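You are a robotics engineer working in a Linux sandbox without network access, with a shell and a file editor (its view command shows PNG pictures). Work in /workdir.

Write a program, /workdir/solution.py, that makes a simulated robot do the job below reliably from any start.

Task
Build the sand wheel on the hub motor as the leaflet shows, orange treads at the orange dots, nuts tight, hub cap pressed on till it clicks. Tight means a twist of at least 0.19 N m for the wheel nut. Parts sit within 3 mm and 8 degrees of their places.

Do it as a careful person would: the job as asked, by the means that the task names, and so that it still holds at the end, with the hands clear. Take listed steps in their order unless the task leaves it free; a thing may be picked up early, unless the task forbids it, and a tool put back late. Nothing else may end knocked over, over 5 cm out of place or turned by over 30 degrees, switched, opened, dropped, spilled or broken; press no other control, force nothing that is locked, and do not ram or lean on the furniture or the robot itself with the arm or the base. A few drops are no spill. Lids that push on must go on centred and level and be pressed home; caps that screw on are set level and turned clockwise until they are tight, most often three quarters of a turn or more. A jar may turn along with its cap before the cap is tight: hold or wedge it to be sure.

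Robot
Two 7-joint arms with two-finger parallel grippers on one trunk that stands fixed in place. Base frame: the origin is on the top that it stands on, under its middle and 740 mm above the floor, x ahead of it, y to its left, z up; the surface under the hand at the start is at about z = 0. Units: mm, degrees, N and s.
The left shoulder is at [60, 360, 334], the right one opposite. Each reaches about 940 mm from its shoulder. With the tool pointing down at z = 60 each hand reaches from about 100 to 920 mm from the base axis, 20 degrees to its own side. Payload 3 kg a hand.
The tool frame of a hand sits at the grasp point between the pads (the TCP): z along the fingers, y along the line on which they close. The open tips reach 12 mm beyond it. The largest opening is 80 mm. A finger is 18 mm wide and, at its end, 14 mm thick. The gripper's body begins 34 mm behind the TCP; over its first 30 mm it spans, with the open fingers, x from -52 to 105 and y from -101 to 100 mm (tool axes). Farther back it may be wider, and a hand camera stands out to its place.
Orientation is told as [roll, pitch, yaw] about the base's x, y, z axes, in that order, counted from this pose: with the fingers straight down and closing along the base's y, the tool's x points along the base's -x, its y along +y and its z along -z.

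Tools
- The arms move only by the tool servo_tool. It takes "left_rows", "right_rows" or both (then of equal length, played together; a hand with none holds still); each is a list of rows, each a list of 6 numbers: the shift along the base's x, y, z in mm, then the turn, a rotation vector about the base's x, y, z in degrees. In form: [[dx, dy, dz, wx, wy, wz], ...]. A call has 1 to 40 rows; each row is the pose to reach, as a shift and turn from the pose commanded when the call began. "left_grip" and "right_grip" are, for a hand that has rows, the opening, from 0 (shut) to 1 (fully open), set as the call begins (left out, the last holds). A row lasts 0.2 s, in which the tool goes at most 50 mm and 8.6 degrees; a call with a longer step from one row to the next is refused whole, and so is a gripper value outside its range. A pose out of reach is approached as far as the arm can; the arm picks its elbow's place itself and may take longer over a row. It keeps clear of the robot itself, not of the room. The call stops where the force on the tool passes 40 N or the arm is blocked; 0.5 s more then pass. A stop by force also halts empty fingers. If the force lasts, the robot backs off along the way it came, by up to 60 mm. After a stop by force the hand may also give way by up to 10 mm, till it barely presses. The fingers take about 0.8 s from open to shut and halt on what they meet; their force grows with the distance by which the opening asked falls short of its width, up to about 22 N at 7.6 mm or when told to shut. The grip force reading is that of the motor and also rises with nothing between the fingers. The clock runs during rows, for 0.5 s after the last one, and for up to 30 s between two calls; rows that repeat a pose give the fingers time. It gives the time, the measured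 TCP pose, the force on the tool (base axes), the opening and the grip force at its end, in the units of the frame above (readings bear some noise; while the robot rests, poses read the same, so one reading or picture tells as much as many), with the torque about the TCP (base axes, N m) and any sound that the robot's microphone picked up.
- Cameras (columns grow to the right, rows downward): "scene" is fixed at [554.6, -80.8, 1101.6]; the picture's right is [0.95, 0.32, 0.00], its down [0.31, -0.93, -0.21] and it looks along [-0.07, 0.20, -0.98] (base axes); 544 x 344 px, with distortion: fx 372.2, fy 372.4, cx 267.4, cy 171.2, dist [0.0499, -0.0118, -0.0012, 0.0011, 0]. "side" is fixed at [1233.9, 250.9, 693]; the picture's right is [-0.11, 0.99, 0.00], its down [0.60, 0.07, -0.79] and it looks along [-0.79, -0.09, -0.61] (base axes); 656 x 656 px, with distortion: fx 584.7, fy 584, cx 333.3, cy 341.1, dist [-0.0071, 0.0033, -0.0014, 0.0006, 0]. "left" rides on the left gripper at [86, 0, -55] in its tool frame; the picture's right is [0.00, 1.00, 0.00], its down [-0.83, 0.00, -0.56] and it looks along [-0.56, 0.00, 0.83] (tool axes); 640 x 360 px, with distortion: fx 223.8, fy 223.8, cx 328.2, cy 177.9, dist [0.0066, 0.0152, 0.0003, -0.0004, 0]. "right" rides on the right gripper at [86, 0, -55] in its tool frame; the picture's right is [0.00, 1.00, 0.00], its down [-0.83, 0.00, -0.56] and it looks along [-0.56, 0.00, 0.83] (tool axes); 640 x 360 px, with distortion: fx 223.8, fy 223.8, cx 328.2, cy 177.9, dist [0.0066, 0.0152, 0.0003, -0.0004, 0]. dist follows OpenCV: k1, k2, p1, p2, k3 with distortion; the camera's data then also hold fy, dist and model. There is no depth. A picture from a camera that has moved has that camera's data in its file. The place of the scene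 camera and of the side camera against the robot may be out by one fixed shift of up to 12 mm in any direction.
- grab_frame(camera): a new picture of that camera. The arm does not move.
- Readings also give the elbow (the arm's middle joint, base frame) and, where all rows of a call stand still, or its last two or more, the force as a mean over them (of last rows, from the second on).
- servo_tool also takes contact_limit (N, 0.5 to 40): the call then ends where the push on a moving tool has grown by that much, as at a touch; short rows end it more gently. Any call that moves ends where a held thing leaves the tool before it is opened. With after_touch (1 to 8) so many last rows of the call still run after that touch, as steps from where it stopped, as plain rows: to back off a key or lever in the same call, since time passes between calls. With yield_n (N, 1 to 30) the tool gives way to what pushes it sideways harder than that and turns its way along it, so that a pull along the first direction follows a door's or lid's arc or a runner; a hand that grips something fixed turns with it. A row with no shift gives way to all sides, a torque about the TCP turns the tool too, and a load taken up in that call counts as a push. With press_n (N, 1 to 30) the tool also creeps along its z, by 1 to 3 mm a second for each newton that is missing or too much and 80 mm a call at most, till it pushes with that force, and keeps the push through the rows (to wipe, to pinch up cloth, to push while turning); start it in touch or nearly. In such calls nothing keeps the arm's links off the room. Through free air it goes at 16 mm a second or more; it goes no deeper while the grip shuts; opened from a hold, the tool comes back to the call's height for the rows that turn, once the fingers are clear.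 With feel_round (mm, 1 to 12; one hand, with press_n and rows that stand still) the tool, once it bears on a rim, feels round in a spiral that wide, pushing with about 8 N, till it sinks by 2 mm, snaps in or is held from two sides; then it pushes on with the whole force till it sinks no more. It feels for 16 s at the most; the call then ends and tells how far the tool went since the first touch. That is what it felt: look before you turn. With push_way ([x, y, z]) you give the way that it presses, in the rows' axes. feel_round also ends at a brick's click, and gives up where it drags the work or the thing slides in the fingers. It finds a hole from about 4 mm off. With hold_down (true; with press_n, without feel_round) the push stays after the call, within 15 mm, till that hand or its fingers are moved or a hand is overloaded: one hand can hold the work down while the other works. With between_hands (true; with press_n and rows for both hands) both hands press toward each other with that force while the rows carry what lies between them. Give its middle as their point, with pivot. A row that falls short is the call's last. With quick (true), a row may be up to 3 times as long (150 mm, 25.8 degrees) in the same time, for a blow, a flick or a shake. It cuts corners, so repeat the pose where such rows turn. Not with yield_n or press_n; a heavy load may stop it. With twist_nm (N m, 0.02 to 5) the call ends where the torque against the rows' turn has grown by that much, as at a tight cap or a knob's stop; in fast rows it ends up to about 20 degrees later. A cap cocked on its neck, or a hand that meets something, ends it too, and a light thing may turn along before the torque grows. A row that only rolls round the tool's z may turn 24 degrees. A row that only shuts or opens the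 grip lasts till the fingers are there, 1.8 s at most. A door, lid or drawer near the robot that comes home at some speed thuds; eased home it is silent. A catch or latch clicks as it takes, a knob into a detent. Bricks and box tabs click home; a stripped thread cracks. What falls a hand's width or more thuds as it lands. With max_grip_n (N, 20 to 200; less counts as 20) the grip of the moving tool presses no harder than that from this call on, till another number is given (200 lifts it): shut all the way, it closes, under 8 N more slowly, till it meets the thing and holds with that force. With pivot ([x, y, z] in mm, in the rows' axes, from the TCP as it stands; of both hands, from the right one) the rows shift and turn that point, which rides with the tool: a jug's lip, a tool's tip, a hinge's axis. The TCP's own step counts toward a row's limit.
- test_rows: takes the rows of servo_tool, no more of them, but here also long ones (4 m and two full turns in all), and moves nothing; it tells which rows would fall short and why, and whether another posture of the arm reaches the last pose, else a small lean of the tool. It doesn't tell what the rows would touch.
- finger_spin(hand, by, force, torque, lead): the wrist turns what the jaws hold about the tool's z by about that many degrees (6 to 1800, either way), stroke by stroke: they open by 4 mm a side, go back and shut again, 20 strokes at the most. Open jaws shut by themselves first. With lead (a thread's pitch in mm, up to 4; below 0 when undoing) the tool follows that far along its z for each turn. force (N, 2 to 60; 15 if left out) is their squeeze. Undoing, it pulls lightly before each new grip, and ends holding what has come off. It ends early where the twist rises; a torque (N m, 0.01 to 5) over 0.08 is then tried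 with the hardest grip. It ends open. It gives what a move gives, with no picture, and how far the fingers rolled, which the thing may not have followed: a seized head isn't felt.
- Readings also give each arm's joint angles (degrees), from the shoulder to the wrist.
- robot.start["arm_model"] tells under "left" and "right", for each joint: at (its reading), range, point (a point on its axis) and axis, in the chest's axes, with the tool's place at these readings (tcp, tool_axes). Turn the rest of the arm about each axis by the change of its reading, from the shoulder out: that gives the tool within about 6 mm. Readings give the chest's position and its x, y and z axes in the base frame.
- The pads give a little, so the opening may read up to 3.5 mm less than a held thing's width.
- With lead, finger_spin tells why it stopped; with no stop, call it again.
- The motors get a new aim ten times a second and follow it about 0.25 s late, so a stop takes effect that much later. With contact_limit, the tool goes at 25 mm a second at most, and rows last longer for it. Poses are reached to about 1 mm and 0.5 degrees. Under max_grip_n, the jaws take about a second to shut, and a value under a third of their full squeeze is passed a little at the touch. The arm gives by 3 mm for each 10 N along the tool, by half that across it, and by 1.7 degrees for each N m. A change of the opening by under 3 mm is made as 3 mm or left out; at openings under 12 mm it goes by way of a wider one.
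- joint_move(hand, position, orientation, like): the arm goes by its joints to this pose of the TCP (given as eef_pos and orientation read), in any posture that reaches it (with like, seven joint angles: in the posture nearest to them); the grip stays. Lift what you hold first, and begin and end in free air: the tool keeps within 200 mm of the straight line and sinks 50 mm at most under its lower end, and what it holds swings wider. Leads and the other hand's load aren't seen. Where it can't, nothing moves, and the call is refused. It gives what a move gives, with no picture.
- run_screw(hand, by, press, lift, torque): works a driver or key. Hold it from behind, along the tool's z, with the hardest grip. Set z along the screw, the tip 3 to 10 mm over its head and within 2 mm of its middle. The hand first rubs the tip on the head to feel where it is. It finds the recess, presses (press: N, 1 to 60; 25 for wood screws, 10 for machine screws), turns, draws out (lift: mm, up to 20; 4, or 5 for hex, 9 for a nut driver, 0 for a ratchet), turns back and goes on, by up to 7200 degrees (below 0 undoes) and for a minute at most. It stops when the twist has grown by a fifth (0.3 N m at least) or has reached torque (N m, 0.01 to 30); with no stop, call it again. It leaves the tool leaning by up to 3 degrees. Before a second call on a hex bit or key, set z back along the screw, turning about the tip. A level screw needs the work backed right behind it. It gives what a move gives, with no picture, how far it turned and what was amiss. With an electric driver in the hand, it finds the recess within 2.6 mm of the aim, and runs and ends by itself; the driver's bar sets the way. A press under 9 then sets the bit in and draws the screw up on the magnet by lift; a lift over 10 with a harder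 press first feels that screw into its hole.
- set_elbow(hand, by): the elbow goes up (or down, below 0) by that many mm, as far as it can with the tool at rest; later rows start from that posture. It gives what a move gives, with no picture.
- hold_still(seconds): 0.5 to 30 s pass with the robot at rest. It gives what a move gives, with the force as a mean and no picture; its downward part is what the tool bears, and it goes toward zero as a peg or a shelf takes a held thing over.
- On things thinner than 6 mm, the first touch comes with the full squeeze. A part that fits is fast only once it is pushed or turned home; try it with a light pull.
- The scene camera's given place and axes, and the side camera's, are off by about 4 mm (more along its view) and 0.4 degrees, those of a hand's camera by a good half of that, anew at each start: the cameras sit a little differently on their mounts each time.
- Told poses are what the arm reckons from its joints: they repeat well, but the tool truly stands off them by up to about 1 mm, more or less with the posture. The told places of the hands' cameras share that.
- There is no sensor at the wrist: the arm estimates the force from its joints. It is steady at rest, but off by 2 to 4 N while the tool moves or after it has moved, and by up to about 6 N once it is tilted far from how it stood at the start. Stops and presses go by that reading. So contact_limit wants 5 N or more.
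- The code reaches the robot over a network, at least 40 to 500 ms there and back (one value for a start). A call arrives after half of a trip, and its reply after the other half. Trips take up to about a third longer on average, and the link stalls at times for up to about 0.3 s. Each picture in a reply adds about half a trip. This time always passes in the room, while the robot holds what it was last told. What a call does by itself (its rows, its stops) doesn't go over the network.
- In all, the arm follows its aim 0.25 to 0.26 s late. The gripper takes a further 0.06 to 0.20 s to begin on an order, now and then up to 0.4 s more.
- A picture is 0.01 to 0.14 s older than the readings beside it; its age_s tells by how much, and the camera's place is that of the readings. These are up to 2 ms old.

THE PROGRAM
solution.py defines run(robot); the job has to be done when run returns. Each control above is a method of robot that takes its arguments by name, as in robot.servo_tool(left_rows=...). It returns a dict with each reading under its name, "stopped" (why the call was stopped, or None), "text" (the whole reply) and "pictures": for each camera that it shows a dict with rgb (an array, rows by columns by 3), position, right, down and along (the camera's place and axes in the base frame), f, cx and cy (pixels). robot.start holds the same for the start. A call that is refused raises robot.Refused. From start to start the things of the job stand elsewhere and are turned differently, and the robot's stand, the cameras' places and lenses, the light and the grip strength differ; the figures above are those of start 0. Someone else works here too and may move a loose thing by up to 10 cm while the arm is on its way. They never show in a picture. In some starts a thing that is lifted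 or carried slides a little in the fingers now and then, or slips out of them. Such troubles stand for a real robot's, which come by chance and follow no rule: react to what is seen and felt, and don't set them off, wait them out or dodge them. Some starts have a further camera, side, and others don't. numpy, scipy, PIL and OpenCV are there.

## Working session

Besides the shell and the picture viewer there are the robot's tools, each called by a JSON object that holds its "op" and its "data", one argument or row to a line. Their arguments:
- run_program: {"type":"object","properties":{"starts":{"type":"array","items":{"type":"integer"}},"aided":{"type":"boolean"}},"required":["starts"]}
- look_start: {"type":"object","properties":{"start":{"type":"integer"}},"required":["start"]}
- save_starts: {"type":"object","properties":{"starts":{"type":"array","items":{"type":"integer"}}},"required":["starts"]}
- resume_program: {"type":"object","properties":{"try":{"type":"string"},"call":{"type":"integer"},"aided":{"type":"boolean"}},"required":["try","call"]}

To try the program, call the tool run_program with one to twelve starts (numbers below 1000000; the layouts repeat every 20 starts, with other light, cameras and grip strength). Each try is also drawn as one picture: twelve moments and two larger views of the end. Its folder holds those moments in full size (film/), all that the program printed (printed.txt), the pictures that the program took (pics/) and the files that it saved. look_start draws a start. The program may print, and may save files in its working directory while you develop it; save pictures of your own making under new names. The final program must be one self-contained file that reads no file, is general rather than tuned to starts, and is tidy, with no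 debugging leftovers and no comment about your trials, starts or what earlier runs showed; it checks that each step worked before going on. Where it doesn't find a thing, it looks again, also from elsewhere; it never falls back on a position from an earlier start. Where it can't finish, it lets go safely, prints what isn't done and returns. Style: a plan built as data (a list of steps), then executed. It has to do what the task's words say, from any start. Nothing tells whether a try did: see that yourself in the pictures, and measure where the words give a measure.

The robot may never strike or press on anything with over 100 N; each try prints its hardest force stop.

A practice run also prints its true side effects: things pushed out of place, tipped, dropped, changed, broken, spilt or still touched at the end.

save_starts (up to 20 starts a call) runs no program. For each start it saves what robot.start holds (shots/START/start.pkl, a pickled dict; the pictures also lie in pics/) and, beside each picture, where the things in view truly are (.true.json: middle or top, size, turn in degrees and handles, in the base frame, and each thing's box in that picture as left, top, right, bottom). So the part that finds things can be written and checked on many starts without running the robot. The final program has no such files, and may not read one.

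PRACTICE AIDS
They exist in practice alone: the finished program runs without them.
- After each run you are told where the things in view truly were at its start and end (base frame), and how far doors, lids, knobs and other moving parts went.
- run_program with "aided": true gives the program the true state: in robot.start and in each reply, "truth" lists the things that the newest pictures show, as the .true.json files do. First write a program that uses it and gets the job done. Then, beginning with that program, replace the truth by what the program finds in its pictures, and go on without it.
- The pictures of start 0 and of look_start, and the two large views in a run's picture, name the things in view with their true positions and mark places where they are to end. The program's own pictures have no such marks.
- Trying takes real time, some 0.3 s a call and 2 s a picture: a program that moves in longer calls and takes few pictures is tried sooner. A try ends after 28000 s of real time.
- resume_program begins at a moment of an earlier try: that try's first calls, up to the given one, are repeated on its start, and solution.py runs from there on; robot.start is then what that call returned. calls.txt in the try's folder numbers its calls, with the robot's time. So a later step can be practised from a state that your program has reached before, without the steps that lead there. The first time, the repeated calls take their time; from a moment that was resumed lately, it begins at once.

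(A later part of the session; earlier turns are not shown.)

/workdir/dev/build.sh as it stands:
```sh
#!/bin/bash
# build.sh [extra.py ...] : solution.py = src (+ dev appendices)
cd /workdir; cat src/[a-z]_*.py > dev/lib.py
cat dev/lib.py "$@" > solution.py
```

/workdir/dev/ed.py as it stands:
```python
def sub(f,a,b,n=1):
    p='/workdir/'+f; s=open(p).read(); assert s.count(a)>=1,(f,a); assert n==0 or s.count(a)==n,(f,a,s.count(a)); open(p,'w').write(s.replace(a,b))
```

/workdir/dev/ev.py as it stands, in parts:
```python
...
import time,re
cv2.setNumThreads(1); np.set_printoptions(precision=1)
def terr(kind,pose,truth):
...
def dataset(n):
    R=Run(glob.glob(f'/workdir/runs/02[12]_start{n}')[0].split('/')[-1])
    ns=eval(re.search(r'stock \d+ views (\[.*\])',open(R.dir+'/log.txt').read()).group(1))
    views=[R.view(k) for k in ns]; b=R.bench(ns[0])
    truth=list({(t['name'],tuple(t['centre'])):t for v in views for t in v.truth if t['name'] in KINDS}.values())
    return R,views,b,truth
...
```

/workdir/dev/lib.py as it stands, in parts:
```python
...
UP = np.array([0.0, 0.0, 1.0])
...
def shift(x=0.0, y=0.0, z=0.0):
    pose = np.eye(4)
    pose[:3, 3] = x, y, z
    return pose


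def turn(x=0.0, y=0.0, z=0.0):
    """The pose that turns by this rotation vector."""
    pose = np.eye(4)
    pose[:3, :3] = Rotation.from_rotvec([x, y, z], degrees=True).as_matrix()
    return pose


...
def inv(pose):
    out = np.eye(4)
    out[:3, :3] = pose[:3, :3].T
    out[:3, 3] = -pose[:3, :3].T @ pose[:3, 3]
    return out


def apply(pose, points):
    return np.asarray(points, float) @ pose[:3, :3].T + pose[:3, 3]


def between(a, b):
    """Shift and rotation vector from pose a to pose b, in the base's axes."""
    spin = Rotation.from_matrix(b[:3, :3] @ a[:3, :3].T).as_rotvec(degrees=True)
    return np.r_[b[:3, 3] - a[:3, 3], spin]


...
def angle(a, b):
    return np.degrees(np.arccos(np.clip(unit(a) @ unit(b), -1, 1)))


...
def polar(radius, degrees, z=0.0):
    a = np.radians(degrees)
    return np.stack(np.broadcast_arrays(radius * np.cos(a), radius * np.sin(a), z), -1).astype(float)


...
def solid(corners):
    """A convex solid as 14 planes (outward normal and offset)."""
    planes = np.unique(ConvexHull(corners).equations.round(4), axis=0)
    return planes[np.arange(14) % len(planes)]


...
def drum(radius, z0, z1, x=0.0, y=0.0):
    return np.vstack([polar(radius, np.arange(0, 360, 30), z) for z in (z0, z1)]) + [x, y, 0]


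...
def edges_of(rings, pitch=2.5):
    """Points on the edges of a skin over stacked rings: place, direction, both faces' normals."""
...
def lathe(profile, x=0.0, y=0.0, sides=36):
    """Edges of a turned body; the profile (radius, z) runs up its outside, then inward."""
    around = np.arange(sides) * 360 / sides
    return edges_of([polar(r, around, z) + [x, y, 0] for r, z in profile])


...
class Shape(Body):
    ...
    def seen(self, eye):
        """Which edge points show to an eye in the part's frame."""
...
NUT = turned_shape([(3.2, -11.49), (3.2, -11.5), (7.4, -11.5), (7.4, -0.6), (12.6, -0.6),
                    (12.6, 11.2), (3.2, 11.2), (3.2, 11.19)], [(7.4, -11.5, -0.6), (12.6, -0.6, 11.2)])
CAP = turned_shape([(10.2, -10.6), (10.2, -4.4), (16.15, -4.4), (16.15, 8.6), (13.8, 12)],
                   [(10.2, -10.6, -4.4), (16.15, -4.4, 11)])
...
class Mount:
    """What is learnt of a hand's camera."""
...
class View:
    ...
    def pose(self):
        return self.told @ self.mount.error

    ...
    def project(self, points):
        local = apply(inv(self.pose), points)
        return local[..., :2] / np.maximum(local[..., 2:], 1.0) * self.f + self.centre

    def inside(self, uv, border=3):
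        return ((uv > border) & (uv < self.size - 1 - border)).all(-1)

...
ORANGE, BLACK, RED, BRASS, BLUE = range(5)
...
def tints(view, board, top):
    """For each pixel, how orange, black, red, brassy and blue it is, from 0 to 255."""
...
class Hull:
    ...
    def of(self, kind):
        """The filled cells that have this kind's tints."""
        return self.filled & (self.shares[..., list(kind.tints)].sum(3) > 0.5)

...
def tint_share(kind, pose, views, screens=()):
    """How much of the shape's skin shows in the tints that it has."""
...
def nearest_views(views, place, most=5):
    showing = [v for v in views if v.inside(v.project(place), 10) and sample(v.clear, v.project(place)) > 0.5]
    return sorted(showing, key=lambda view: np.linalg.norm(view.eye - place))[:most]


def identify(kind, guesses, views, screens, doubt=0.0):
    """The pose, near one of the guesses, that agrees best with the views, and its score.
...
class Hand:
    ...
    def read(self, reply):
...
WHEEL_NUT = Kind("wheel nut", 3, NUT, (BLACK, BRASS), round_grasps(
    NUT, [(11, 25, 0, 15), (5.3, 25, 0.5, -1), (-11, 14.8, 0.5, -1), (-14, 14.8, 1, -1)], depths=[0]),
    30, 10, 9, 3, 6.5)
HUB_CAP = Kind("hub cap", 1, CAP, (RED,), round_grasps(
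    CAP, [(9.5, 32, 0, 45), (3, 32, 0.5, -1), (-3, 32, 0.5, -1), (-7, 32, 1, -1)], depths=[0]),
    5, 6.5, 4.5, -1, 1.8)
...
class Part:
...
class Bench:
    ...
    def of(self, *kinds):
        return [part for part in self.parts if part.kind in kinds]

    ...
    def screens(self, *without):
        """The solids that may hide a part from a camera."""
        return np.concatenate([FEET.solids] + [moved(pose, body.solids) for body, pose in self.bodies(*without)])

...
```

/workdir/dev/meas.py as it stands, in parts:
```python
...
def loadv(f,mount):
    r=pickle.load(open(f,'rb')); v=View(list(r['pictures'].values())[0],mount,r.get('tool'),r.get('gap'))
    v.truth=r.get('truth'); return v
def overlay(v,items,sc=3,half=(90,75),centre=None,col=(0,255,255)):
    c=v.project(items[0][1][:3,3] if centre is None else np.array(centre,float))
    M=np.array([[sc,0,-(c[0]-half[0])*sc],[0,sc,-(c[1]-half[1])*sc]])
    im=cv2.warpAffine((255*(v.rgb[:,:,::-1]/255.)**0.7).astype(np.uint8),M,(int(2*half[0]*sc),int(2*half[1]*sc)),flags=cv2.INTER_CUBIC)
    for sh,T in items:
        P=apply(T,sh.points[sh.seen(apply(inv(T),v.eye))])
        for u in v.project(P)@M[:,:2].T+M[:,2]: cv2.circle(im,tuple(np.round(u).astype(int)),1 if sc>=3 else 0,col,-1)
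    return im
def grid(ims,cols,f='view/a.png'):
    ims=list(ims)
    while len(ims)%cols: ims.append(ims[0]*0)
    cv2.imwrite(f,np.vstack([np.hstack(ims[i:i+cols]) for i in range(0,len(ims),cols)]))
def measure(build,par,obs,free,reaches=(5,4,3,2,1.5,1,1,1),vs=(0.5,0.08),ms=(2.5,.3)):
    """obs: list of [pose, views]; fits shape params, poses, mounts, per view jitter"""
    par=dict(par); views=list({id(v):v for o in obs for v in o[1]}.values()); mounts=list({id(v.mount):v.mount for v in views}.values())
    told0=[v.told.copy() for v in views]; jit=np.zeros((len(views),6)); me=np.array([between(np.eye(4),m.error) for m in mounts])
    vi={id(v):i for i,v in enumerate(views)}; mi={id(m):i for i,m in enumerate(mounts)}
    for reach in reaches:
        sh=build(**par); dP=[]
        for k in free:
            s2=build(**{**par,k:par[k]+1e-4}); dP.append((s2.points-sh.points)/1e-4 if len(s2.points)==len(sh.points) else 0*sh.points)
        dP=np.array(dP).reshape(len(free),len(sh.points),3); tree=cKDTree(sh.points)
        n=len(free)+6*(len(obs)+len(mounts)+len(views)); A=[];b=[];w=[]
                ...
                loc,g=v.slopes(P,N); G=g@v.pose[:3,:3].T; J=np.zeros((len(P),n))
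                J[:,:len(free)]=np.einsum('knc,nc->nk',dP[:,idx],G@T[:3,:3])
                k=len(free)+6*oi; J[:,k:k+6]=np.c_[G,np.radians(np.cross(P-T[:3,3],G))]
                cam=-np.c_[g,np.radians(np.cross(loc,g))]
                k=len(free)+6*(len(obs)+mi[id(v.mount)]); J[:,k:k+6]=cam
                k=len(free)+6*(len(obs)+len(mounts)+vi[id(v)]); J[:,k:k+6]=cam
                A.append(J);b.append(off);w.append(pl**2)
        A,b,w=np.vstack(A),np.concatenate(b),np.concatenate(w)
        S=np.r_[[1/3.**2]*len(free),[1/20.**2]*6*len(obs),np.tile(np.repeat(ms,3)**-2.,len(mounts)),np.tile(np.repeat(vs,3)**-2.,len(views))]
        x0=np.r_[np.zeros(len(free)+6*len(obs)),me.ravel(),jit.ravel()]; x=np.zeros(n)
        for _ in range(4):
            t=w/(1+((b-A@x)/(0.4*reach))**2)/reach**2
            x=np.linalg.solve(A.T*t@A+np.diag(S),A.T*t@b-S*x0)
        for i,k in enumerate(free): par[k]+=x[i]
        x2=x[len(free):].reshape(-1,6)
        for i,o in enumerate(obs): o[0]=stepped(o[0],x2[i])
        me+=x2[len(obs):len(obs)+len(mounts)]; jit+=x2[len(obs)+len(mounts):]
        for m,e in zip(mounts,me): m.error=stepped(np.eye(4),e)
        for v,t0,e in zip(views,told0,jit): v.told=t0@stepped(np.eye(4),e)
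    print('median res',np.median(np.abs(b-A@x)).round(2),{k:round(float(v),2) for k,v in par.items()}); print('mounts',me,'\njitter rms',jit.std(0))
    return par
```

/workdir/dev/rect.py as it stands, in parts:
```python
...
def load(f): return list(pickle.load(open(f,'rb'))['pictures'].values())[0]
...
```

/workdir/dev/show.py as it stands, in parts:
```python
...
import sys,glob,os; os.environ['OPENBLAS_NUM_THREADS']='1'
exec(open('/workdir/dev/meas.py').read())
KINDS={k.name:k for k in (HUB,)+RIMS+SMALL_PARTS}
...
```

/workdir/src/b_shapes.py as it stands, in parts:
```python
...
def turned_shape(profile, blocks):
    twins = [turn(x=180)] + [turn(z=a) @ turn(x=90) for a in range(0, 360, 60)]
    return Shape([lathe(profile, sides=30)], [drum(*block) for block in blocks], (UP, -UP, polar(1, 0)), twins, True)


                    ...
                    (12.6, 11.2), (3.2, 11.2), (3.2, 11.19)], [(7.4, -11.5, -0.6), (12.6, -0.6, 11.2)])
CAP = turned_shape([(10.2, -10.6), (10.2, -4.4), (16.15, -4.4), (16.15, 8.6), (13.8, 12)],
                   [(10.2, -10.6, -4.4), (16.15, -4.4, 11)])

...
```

View /workdir/view/a.png

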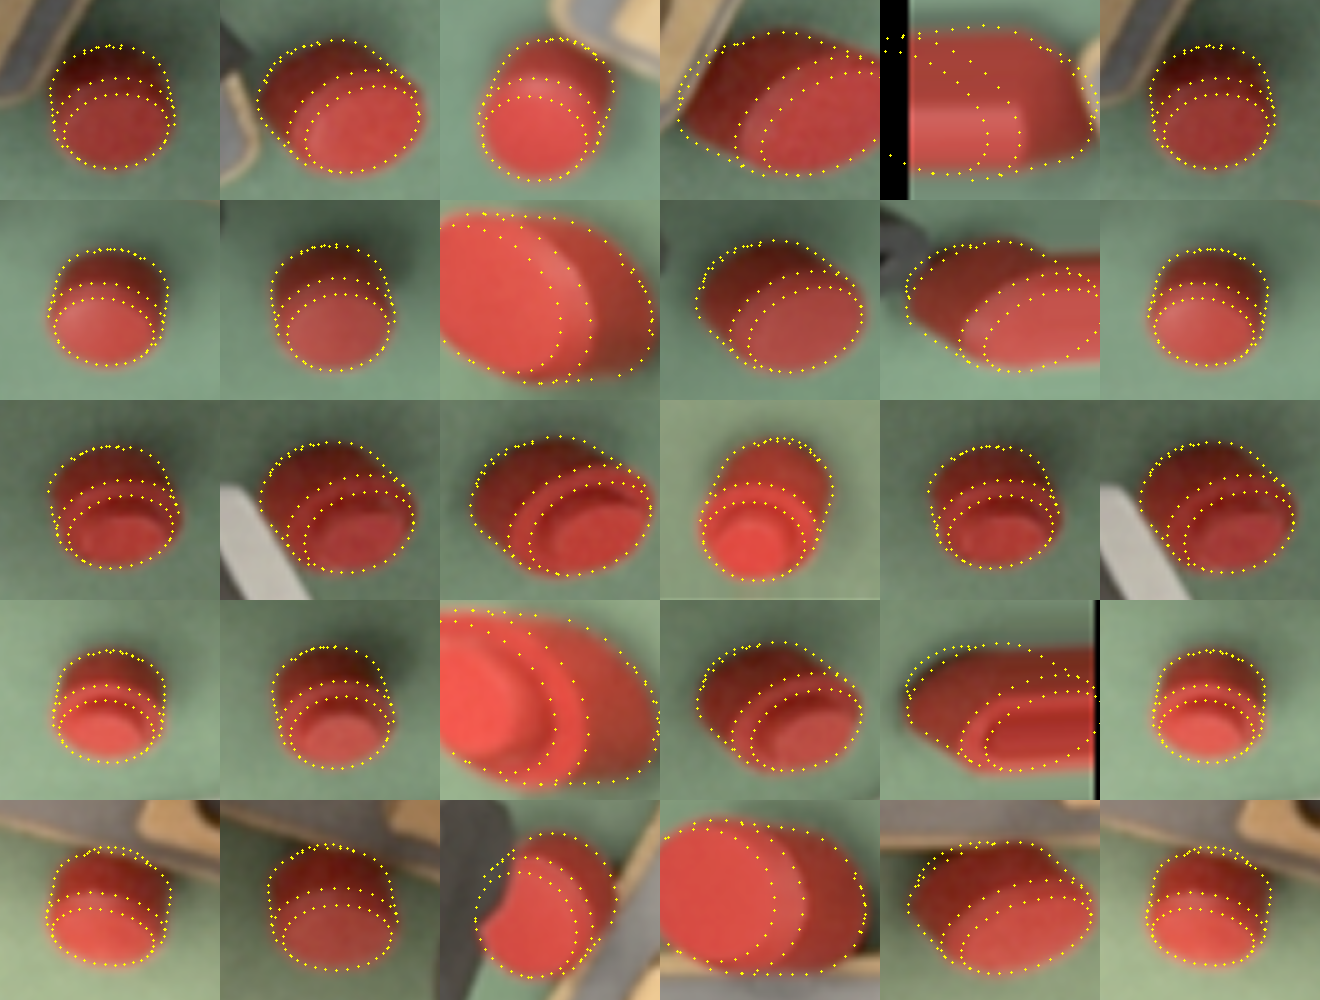

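```bash
cd /workdir && ls runs/018_start0/*.pkl runs/017_start0/*.pkl runs/016_start0/*.pkl 2>/dev/null | tr '\n' ' '; cat dev/t9.py | cut -c1-220 | tail -25
```

```text
runs/016_start0/nspin0.pkl runs/016_start0/nspin1.pkl runs/017_start0/t.pkl runs/018_start0/chov.pkl runs/018_start0/cpre.pkl runs/018_start0/crel.pkl runs/018_start0/nhov.pkl runs/018_start0/npre.pkl runs/018_start0/nrel.pkl runs/018_start0/nspin0.pkl runs/018_start0/nspin1.pkl runs/018_start0/nspin2.pkl runs/018_start0/nspin3.pkl runs/018_start0/nspin4.pkl runs/018_start0/top.pkl     H.go(up(H.aim)); print('calls',robot.n+219)
    T=shift(80,209,11.5); G=at(0,0,10,-60,45)
    G=max((at(0,0,8,y,p) for y in(60,90,120) for p in (0,)),key=lambda G:H.arm.solve([T@G])[1].min())
    for G in [at(0,0,9,y,p) for p in(0,-20,-35) for y in(90,60,120,30,150)]:
        rows=H.sweep(H.aim,up(T@G,150))+[T@G@shift(z=-50),T@G]
        r=robot.test_rows(right_rows=[between(H.aim,x).tolist() for x in rows])['text']; print(P(G),r[:200])
        if 'every row' in r: break
    else:
        G=at(0,0,4,-60,50)
    H.go(up(T@G,170),T@G@shift(z=-50),gap=48); v=keep(H,'cpre'); T2,sc=fit(CAP,T,[v],give=(2,.5)); print('cap',between(T,T2),sc); T=shift(*T2[:2,3],11.5)
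    print(H.play(H.line(H.aim,T@G,10)+[T@G],contact_limit=10)); H.play([H.aim]*5,gap=0); print(H.gap)
    goal=shift(*apply(top,[0,0,13+4.4]))
    H.go(up(H.aim,150),up(goal@G),shift(z=18)@goal@G); v=keep(H,'chov')
    now,sc=fit(CAP,H.pose@inv(G),[v],give=(1,3)); s2,sc2=fit(OUTER_RIM,top,[v],(2,1,1),give=(1,.3)); print(' held',between(H.pose@inv(G),now),sc,between(top,s2),sc2)
    G=inv(shift(*now[:3,3]))@H.pose; goal=shift(*apply(s2,[0,0,17.4]))
    H.play([shift(z=11)@goal@G]*3)
    r=H.play(H.line(H.aim,shift(z=-2)@goal@G,1.5),contact_limit=6); print(r,between(goal,H.pose@inv(G))); say(H)
    H.play([H.aim]*4,gap=44); H.go(H.aim@shift(z=-40)); v=keep(H,'crel'); now,sc=fit(CAP,shift(z=3)@goal,[v],give=(2,6)); print('released',between(goal,now),sc); print('calls',robot.n+219)
    D=at(0,0,0,60)
    H.go(shift(z=60)@goal@D,shift(z=32)@now@D if False else shift(*goal[:2,3],now[2,3]+32)@D,gap=0)
    print(H.play(H.line(H.aim,shift(z=-14)@H.aim,1.5),contact_limit=6),between(goal,H.pose)[:3]); say(H)
    for n in (12,20,28):
        H.play([H.aim]*8,press_n=n); print(n,between(goal,H.pose)[:3]); say(H); print(H.reply['text'].split('\nt:')[0][:300])
    H.go(shift(z=40)@H.aim); H.play([H.aim]*4,gap=60); v=keep(H,'cend'); now,sc=fit(CAP,goal,[v],give=(2,6)); print('pressed',between(goal,now),sc)
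    H.go(up(H.aim,280))
```

```bash
cd /workdir && cat > /tmp/a.py <<'E'
import sys; sys.argv=['x']; exec(open('/workdir/dev/ev.py').read())
ims=[]
for f in ('cpre','chov','crel'):
    r=pickle.load(open(f'runs/018_start0/{f}.pkl','rb')); m=Mount(); m.error=r['error']; v=loadv(f'runs/018_start0/{f}.pkl',m)
    t=[t for t in r['truth'] if t['name']=='hub cap'][0]; print(t)
    ims.append(overlay(v,[],4,(50,50),t['centre']))
for f in ('npre','nhov','nspin4'):
    r=pickle.load(open(f'runs/018_start0/{f}.pkl','rb')); m=Mount(); m.error=r['error']; v=loadv(f'runs/018_start0/{f}.pkl',m)
    t=min([t for t in r['truth'] if t['name']=='wheel nut'],key=lambda t:np.linalg.norm(r['tool'][:3,3]-t['centre'])); print(t)
    ims.append(overlay(v,[(NUT,shift(*t['centre']))],4,(50,50),t['centre']))
grid(ims,3)
E
python3 /tmp/a.py
```

```text
{'name': 'hub cap', 'centre': [80.0, 209.0, 12.0], 'size': [33.0, 33.0, 24.0], 'yaw': 163.0, 'tilt': 0, 'foot_top_z': [0.0, 24.0]}
{'name': 'hub cap', 'centre': [451.0, 11.0, 156.0], 'size': [33.0, 33.0, 24.0], 'yaw': 164.0, 'tilt': 0, 'foot_top_z': [144.0, 168.0]}
{'name': 'hub cap', 'centre': [451.0, 10.0, 140.0], 'size': [33.0, 33.0, 24.0], 'yaw': 164.0, 'tilt': 0, 'foot_top_z': [128.0, 152.0]}
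{'name': 'wheel nut', 'centre': [164.0, 154.0, 23.0], 'size': [25.0, 25.0, 24.0], 'yaw': -145.0, 'tilt': 0, 'foot_top_z': [11.0, 35.0]}
{'name': 'wheel nut', 'centre': [488.0, -14.0, 151.0], 'size': [25.0, 25.0, 24.0], 'yaw': -145.0, 'tilt': 1, 'foot_top_z': [139.0, 163.0]}
{'name': 'wheel nut', 'centre': [488.0, -12.0, 133.0], 'size': [25.0, 25.0, 24.0], 'yaw': 177.0, 'tilt': 0, 'foot_top_z': [121.0, 145.0]}
```

View /workdir/view/a.png

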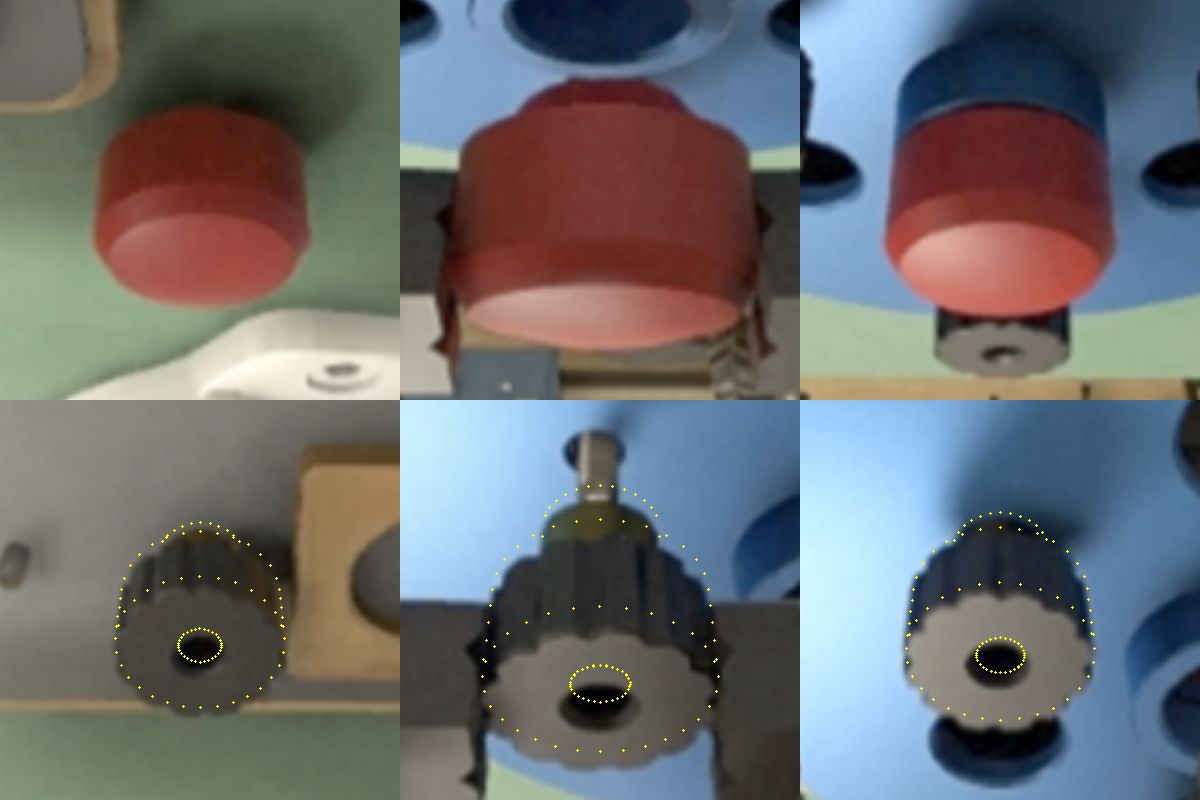

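```bash
cd /workdir && cat > dev/m4.py <<'E'
import sys; sys.argv=['x']; exec(open('/workdir/dev/ev.py').read().replace("np.set_printoptions(precision=1)",""))
src=open('/workdir/dev/meas.py').read(); src=src[src.index('def measure'):].replace("[1/20.**2]*6*len(obs)","np.tile(np.array([.5,.5,.15,.2,.2,.2])**-2.,len(obs))").replace("x0=np.r_[np.zeros(len(free)+6*len(obs))","x0=np.r_[np.zeros(len(free)),np.ravel([between(a,o[0]) for a,o in zip(first,obs)])").replace("par=dict(par);","par=dict(par); first=[o[0].copy() for o in obs];").replace("print('mounts',me,'\\njitter rms',jit.std(0))","pass").replace("x0=np.r_","me0=me0 if 'me0' in dir() else me.copy(); x0=np.r_").replace("me.ravel(),jit","(me-me0).ravel(),jit")
exec(src)
O={'hub cap':[],'wheel nut':[]}
for n in (20,22,23,24,25,26,30,31,33,34,36):
    R,views,b,truth=dataset(n)
    for v in views: v.tints=None
    for t in truth:
        if t['name'] in O and t['tilt'] in (0,180):
            P=shift(*t['centre'])@turn(x=t['tilt']); vs=[v for v in nearest_views(views,P[:3,3],6) if v.inside(v.project(P[:3,3]),30)]
            O[t['name']].append([P,vs[:4]])
class S(Shape):
    def __init__(s,profile,blocks):
        s.points,s.tangents,s.one,s.other=lathe(profile,sides=30)[:].transpose(1,0,2) if False else edges_of([polar(r,np.arange(30)*12.,z) for r,z in profile],pitch=99).transpose(1,0,2)
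        s.sharp=np.sum(s.one*s.other,1)<0.85; s.solids=np.array([solid(drum(*b)) for b in blocks])
cap=lambda pr,pz,r,z0,z1,tr,tz:S([(pr,pz),(pr,z0),(r,z0),(r,z1),(tr,tz)],[(pr,pz,z0),(r,z0,z1),(tr,z1,tz)])
nut=lambda h,cr,cz,r,z0,z1:S([(h,cz+.01),(h,cz),(cr,cz),(cr,z0),(r,z0),(r,z1),(h,z1),(h,z1-.01)],[(cr,cz,z0),(r,z0,z1)])
for st in (dict(pr=10.2,pz=-11.5,r=16.2,z0=-5.5,z1=7,tr=13.8,tz=11),dict(pr=10.2,pz=-10.6,r=16.2,z0=-4.4,z1=8.6,tr=13.8,tz=12)):
    measure(cap,st,[[o[0].copy(),o[1]] for o in O['hub cap']],list(st),reaches=(2.5,2,1.5,1,1,1),vs=(0.3,0.05),ms=(.3,.05))
st=dict(h=3.2,cr=7.4,cz=-11.5,r=12.6,z0=-0.6,z1=11.2)
measure(nut,st,O['wheel nut'],list(st),reaches=(2.5,2,1.5,1,1,1),vs=(0.3,0.05),ms=(.3,.05))
E
python3 dev/m4.py
```

```text
median res 0.24 {'pr': 10.42, 'pz': -11.9, 'r': 16.35, 'z0': -5.87, 'z1': 6.34, 'tr': 14.0, 'tz': 10.27}
median res 0.2 {'pr': 10.36, 'pz': -11.92, 'r': 16.33, 'z0': -5.92, 'z1': 6.84, 'tr': 13.99, 'tz': 10.31}
median res 0.25 {'h': 3.1, 'cr': 7.53, 'cz': -11.05, 'r': 12.57, 'z0': -0.31, 'z1': 10.99}
```

```bash
cd /workdir && python3 - <<'E'
exec(open('/workdir/dev/ed.py').read())
sub('src/b_shapes.py','''CAP = turned_shape([(10.2, -10.6), (10.2, -4.4), (16.15, -4.4), (16.15, 8.6), (13.8, 12)],
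                   [(10.2, -10.6, -4.4), (16.15, -4.4, 11)])''','''CAP = turned_shape([(10.4, -11.9), (10.4, -5.9), (16.35, -5.9), (16.35, 6.7), (14, 10.3), (7, 11.6)],
                   [(10.4, -11.9, -5.9), (16.35, -5.9, 6.7), (14, 6.7, 10.3)])''')
E
bash dev/build.sh; cat > /tmp/a.py <<'E'
import sys; sys.argv=['x']; exec(open('/workdir/dev/ev.py').read())
for n in range(20,40):
    R,views,b,truth=dataset(n); t=[t for t in truth if t['name']=='hub cap'][0]
    b.parts=[Part(KINDS[k],p) for k,p in pickle.load(open(f'dev/lay{n%20}.pkl','rb'))]; cap=b.of(HUB_CAP)[0]; S=b.screens(cap); out=[]
    for g in (cap.pose,cap.pose@turn(x=180)):
        p,sc=identify(HUB_CAP,[g],views,S); out.append(f"{sc:.2f} t{angle(p[:3,2],UP):.0f} {p[:3,3]-t['centre']}")
    print(n,t['tilt'],*out)
    if n in(25,27):
        P=shift(315,152,22.7); print('nut',identify(WHEEL_NUT,[P],views,b.screens()),[tint_share(WHEEL_NUT,P,[v],b.screens()).round(2) for v in nearest_views(views,P[:3,3],6)])
        vs=nearest_views(views,P[:3,3],6); ims=[overlay(v,[(NUT,P)],4,(25,25)) for v in vs]
        for v in vs: v.rgb=v.tints[:,:,[BRASS,BLACK,BLACK]].copy()
        ims+=[overlay(v,[(NUT,P)],4,(25,25)) for v in vs]; IM=ims if n==25 else IM+ims
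grid(IM,6)
E
python3 /tmp/a.py
```

```text
20 0 0.52 t1 [-0.4  1.1 -0.1] 0.42 t179 [-0.5  1.3  1. ]
21 0 0.54 t0 [0.4 0.2 0. ] 0.44 t179 [0.3 0.2 1.2]
22 0 0.48 t1 [-0.6  0.6 -1. ] 0.38 t178 [-0.7  0.6  0.4]
23 180 0.53 t1 [ 0.8  0.6 -1.4] 0.52 t179 [ 0.8  0.6 -0.2]
24 0 0.54 t2 [ 0.4  0.  -1. ] 0.42 t178 [0.2 0.1 0.4]
25 180 0.58 t2 [ 0.9  0.2 -1.7] 0.57 t178 [ 0.8  0.3 -0.3]
nut (array([[  1. ,  -0. ,   0. , 315.3],
       [  0. ,   1. ,   0. , 151.9],
       [ -0. ,  -0. ,   1. ,  22.6],
       [  0. ,   0. ,   0. ,   1. ]]), np.float64(0.5707132704252035)) [np.float32(0.9), np.float32(0.58), np.float32(0.85), np.float32(0.87), np.float32(0.63), np.float32(0.83)]
26 0 0.52 t2 [-0.9  0.  -0.4] 0.40 t177 [-0.9  0.   1.3]
27 0 0.54 t2 [ 0.5  1.4 -0.3] 0.43 t178 [0.3 1.5 0.7]
nut (array([[  1. ,   0. ,   0. , 315.3],
       [ -0. ,   1. ,   0. , 152.1],
       [ -0. ,  -0. ,   1. ,  23.2],
       [  0. ,   0. ,   0. ,   1. ]]), np.float64(0.5464805654862108)) [np.float32(0.87), np.float32(0.65), np.float32(0.86), np.float32(0.87), np.float32(0.61), np.float32(0.83)]
28 13 0.58 t14 [ 0.5  0.5 -0.8] 0.44 t166 [0.3 0.8 0.4]
29 0 0.58 t0 [0.9 0.4 0.4] 0.46 t178 [0.9 0.4 1.8]
30 0 0.55 t1 [ 0.1 -0.1 -1.1] 0.43 t178 [ 0.1 -0.1  0.4]
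31 14 0.53 t13 [0.4 0.8 0.4] 0.40 t168 [0.  0.9 1.3]
32 0 0.47 t2 [ 0.1  0.5 -0.9] 0.36 t177 [0.1 0.6 0.4]
33 0 0.47 t2 [-1.4  0.5 -0.8] 0.38 t177 [-1.6  0.7  0.4]
34 180 0.59 t2 [ 2.   0.8 -1.6] 0.60 t179 [ 1.8  0.9 -0.3]
35 14 0.45 t13 [-1.5 -0.4  0.1] 0.36 t168 [-1.9 -0.2  0.7]
36 0 0.56 t1 [-0.6  0.3 -0.6] 0.44 t178 [-0.5  0.2  0.9]
37 0 0.57 t0 [ 0.6  1.3 -0.3] 0.45 t179 [0.4 1.5 0.7]
38 14 0.46 t14 [ 2.7 -0.3 -0.5] 0.34 t166 [ 2.5 -0.3  0.3]
39 0 0.58 t1 [0.5 0.5 0.7] 0.45 t178 [0.3 0.7 1.7]
```

View /workdir/view/a.png

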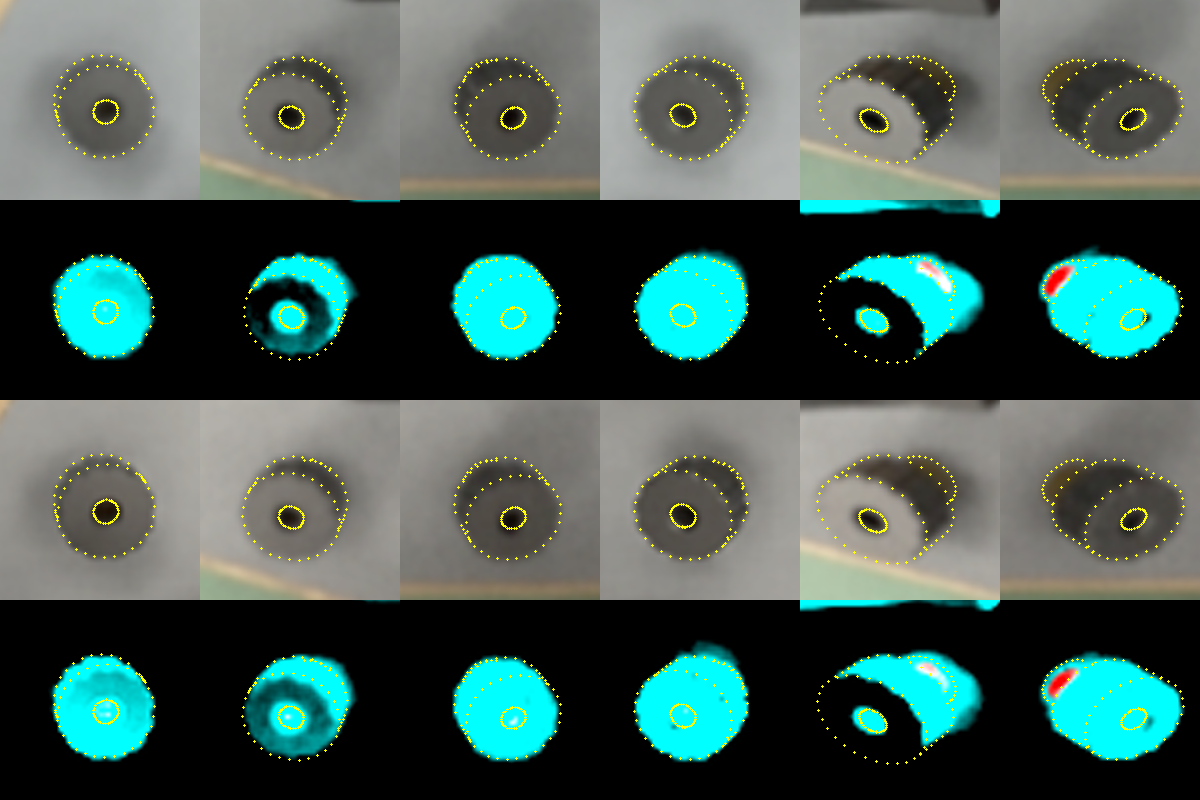

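```bash
cd /workdir && cat > /tmp/a.py <<'E'
import sys; sys.argv=['x']; exec(open('/workdir/dev/ev.py').read())
def edgy(v):
    if not hasattr(v,'e'):
        f=v.rgb.astype(np.float32); ch=np.sqrt(sum((cv2.Sobel(f,-1,*d)/8)**2 for d in((1,0),(0,1))).sum(2)); v.e=(ch/(ch+4+0.07*f.mean(2)))**2
    return v.e
def stray(kind,pose,views,screens):
    sh=kind.shape; tot=[]
    for v in nearest_views(views,pose[:3,3],6):
        eye=apply(inv(pose),v.eye); E=v.project(apply(pose,sh.points[sh.seen(eye)]))
        m=np.zeros(v.clear.shape,np.uint8)
        for b in sh.blocks: cv2.fillConvexPoly(m,cv2.convexHull(v.project(apply(pose,b)).round().astype(np.int32)),1)
        uv=np.argwhere(m&v.clear)[:,::-1]; uv=uv[v.inside(uv)]
        uv=uv[cKDTree(E).query(uv)[0]>2.2]
        tot.append(edgy(v)[uv[:,1],uv[:,0]])
    return np.concatenate(tot).mean()
CAP.blocks=[drum(*b) for b in [(10.4, -11.9, -5.9), (16.35, -5.9, 6.7), (14, 6.7, 10.3)]]
for n in (20,22,23,24,25,28,32,34,38):
    R,views,b,truth=dataset(n); t=[t for t in truth if t['name']=='hub cap'][0]
    b.parts=[Part(KINDS[k],p) for k,p in pickle.load(open(f'dev/lay{n%20}.pkl','rb'))]; cap=b.of(HUB_CAP)[0]; S=b.screens(cap); out=[]
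    for g in (cap.pose,cap.pose@turn(x=180)):
        p,sc=identify(HUB_CAP,[g],views,S); out.append(f"{sc:.2f} t{angle(p[:3,2],UP):.0f} stray {stray(HUB_CAP,p,views,S):.3f} |")
    v=nearest_views(views,cap.place,1)
    for g in (cap.pose,cap.pose@turn(x=180)):
        p,sc=identify(HUB_CAP,[g],v,S); out.append(f"{sc:.2f} {stray(HUB_CAP,p,v,S):.3f} |")
    print(n,t['tilt'],*out)
E
python3 /tmp/a.py
```

```text
20 0 0.52 t1 stray 0.099 | 0.42 t179 stray 0.114 | 0.57 0.103 | 0.46 0.124 |
22 0 0.48 t1 stray 0.123 | 0.38 t178 stray 0.139 | 0.54 0.098 | 0.41 0.116 |
23 180 0.53 t1 stray 0.173 | 0.52 t179 stray 0.129 | 0.57 0.253 | 0.57 0.164 |
24 0 0.54 t2 stray 0.080 | 0.42 t178 stray 0.102 | 0.55 0.115 | 0.43 0.118 |
25 180 0.58 t2 stray 0.192 | 0.57 t178 stray 0.113 | 0.51 0.205 | 0.52 0.097 |
28 13 0.58 t14 stray 0.077 | 0.44 t166 stray 0.106 | 0.53 0.145 | 0.42 0.185 |
32 0 0.47 t2 stray 0.079 | 0.36 t177 stray 0.104 | 0.55 0.119 | 0.42 0.138 |
34 180 0.59 t2 stray 0.199 | 0.60 t179 stray 0.125 | 0.54 0.215 | 0.56 0.116 |
38 14 0.46 t14 stray 0.098 | 0.34 t166 stray 0.113 | 0.46 0.124 | 0.35 0.146 |
```

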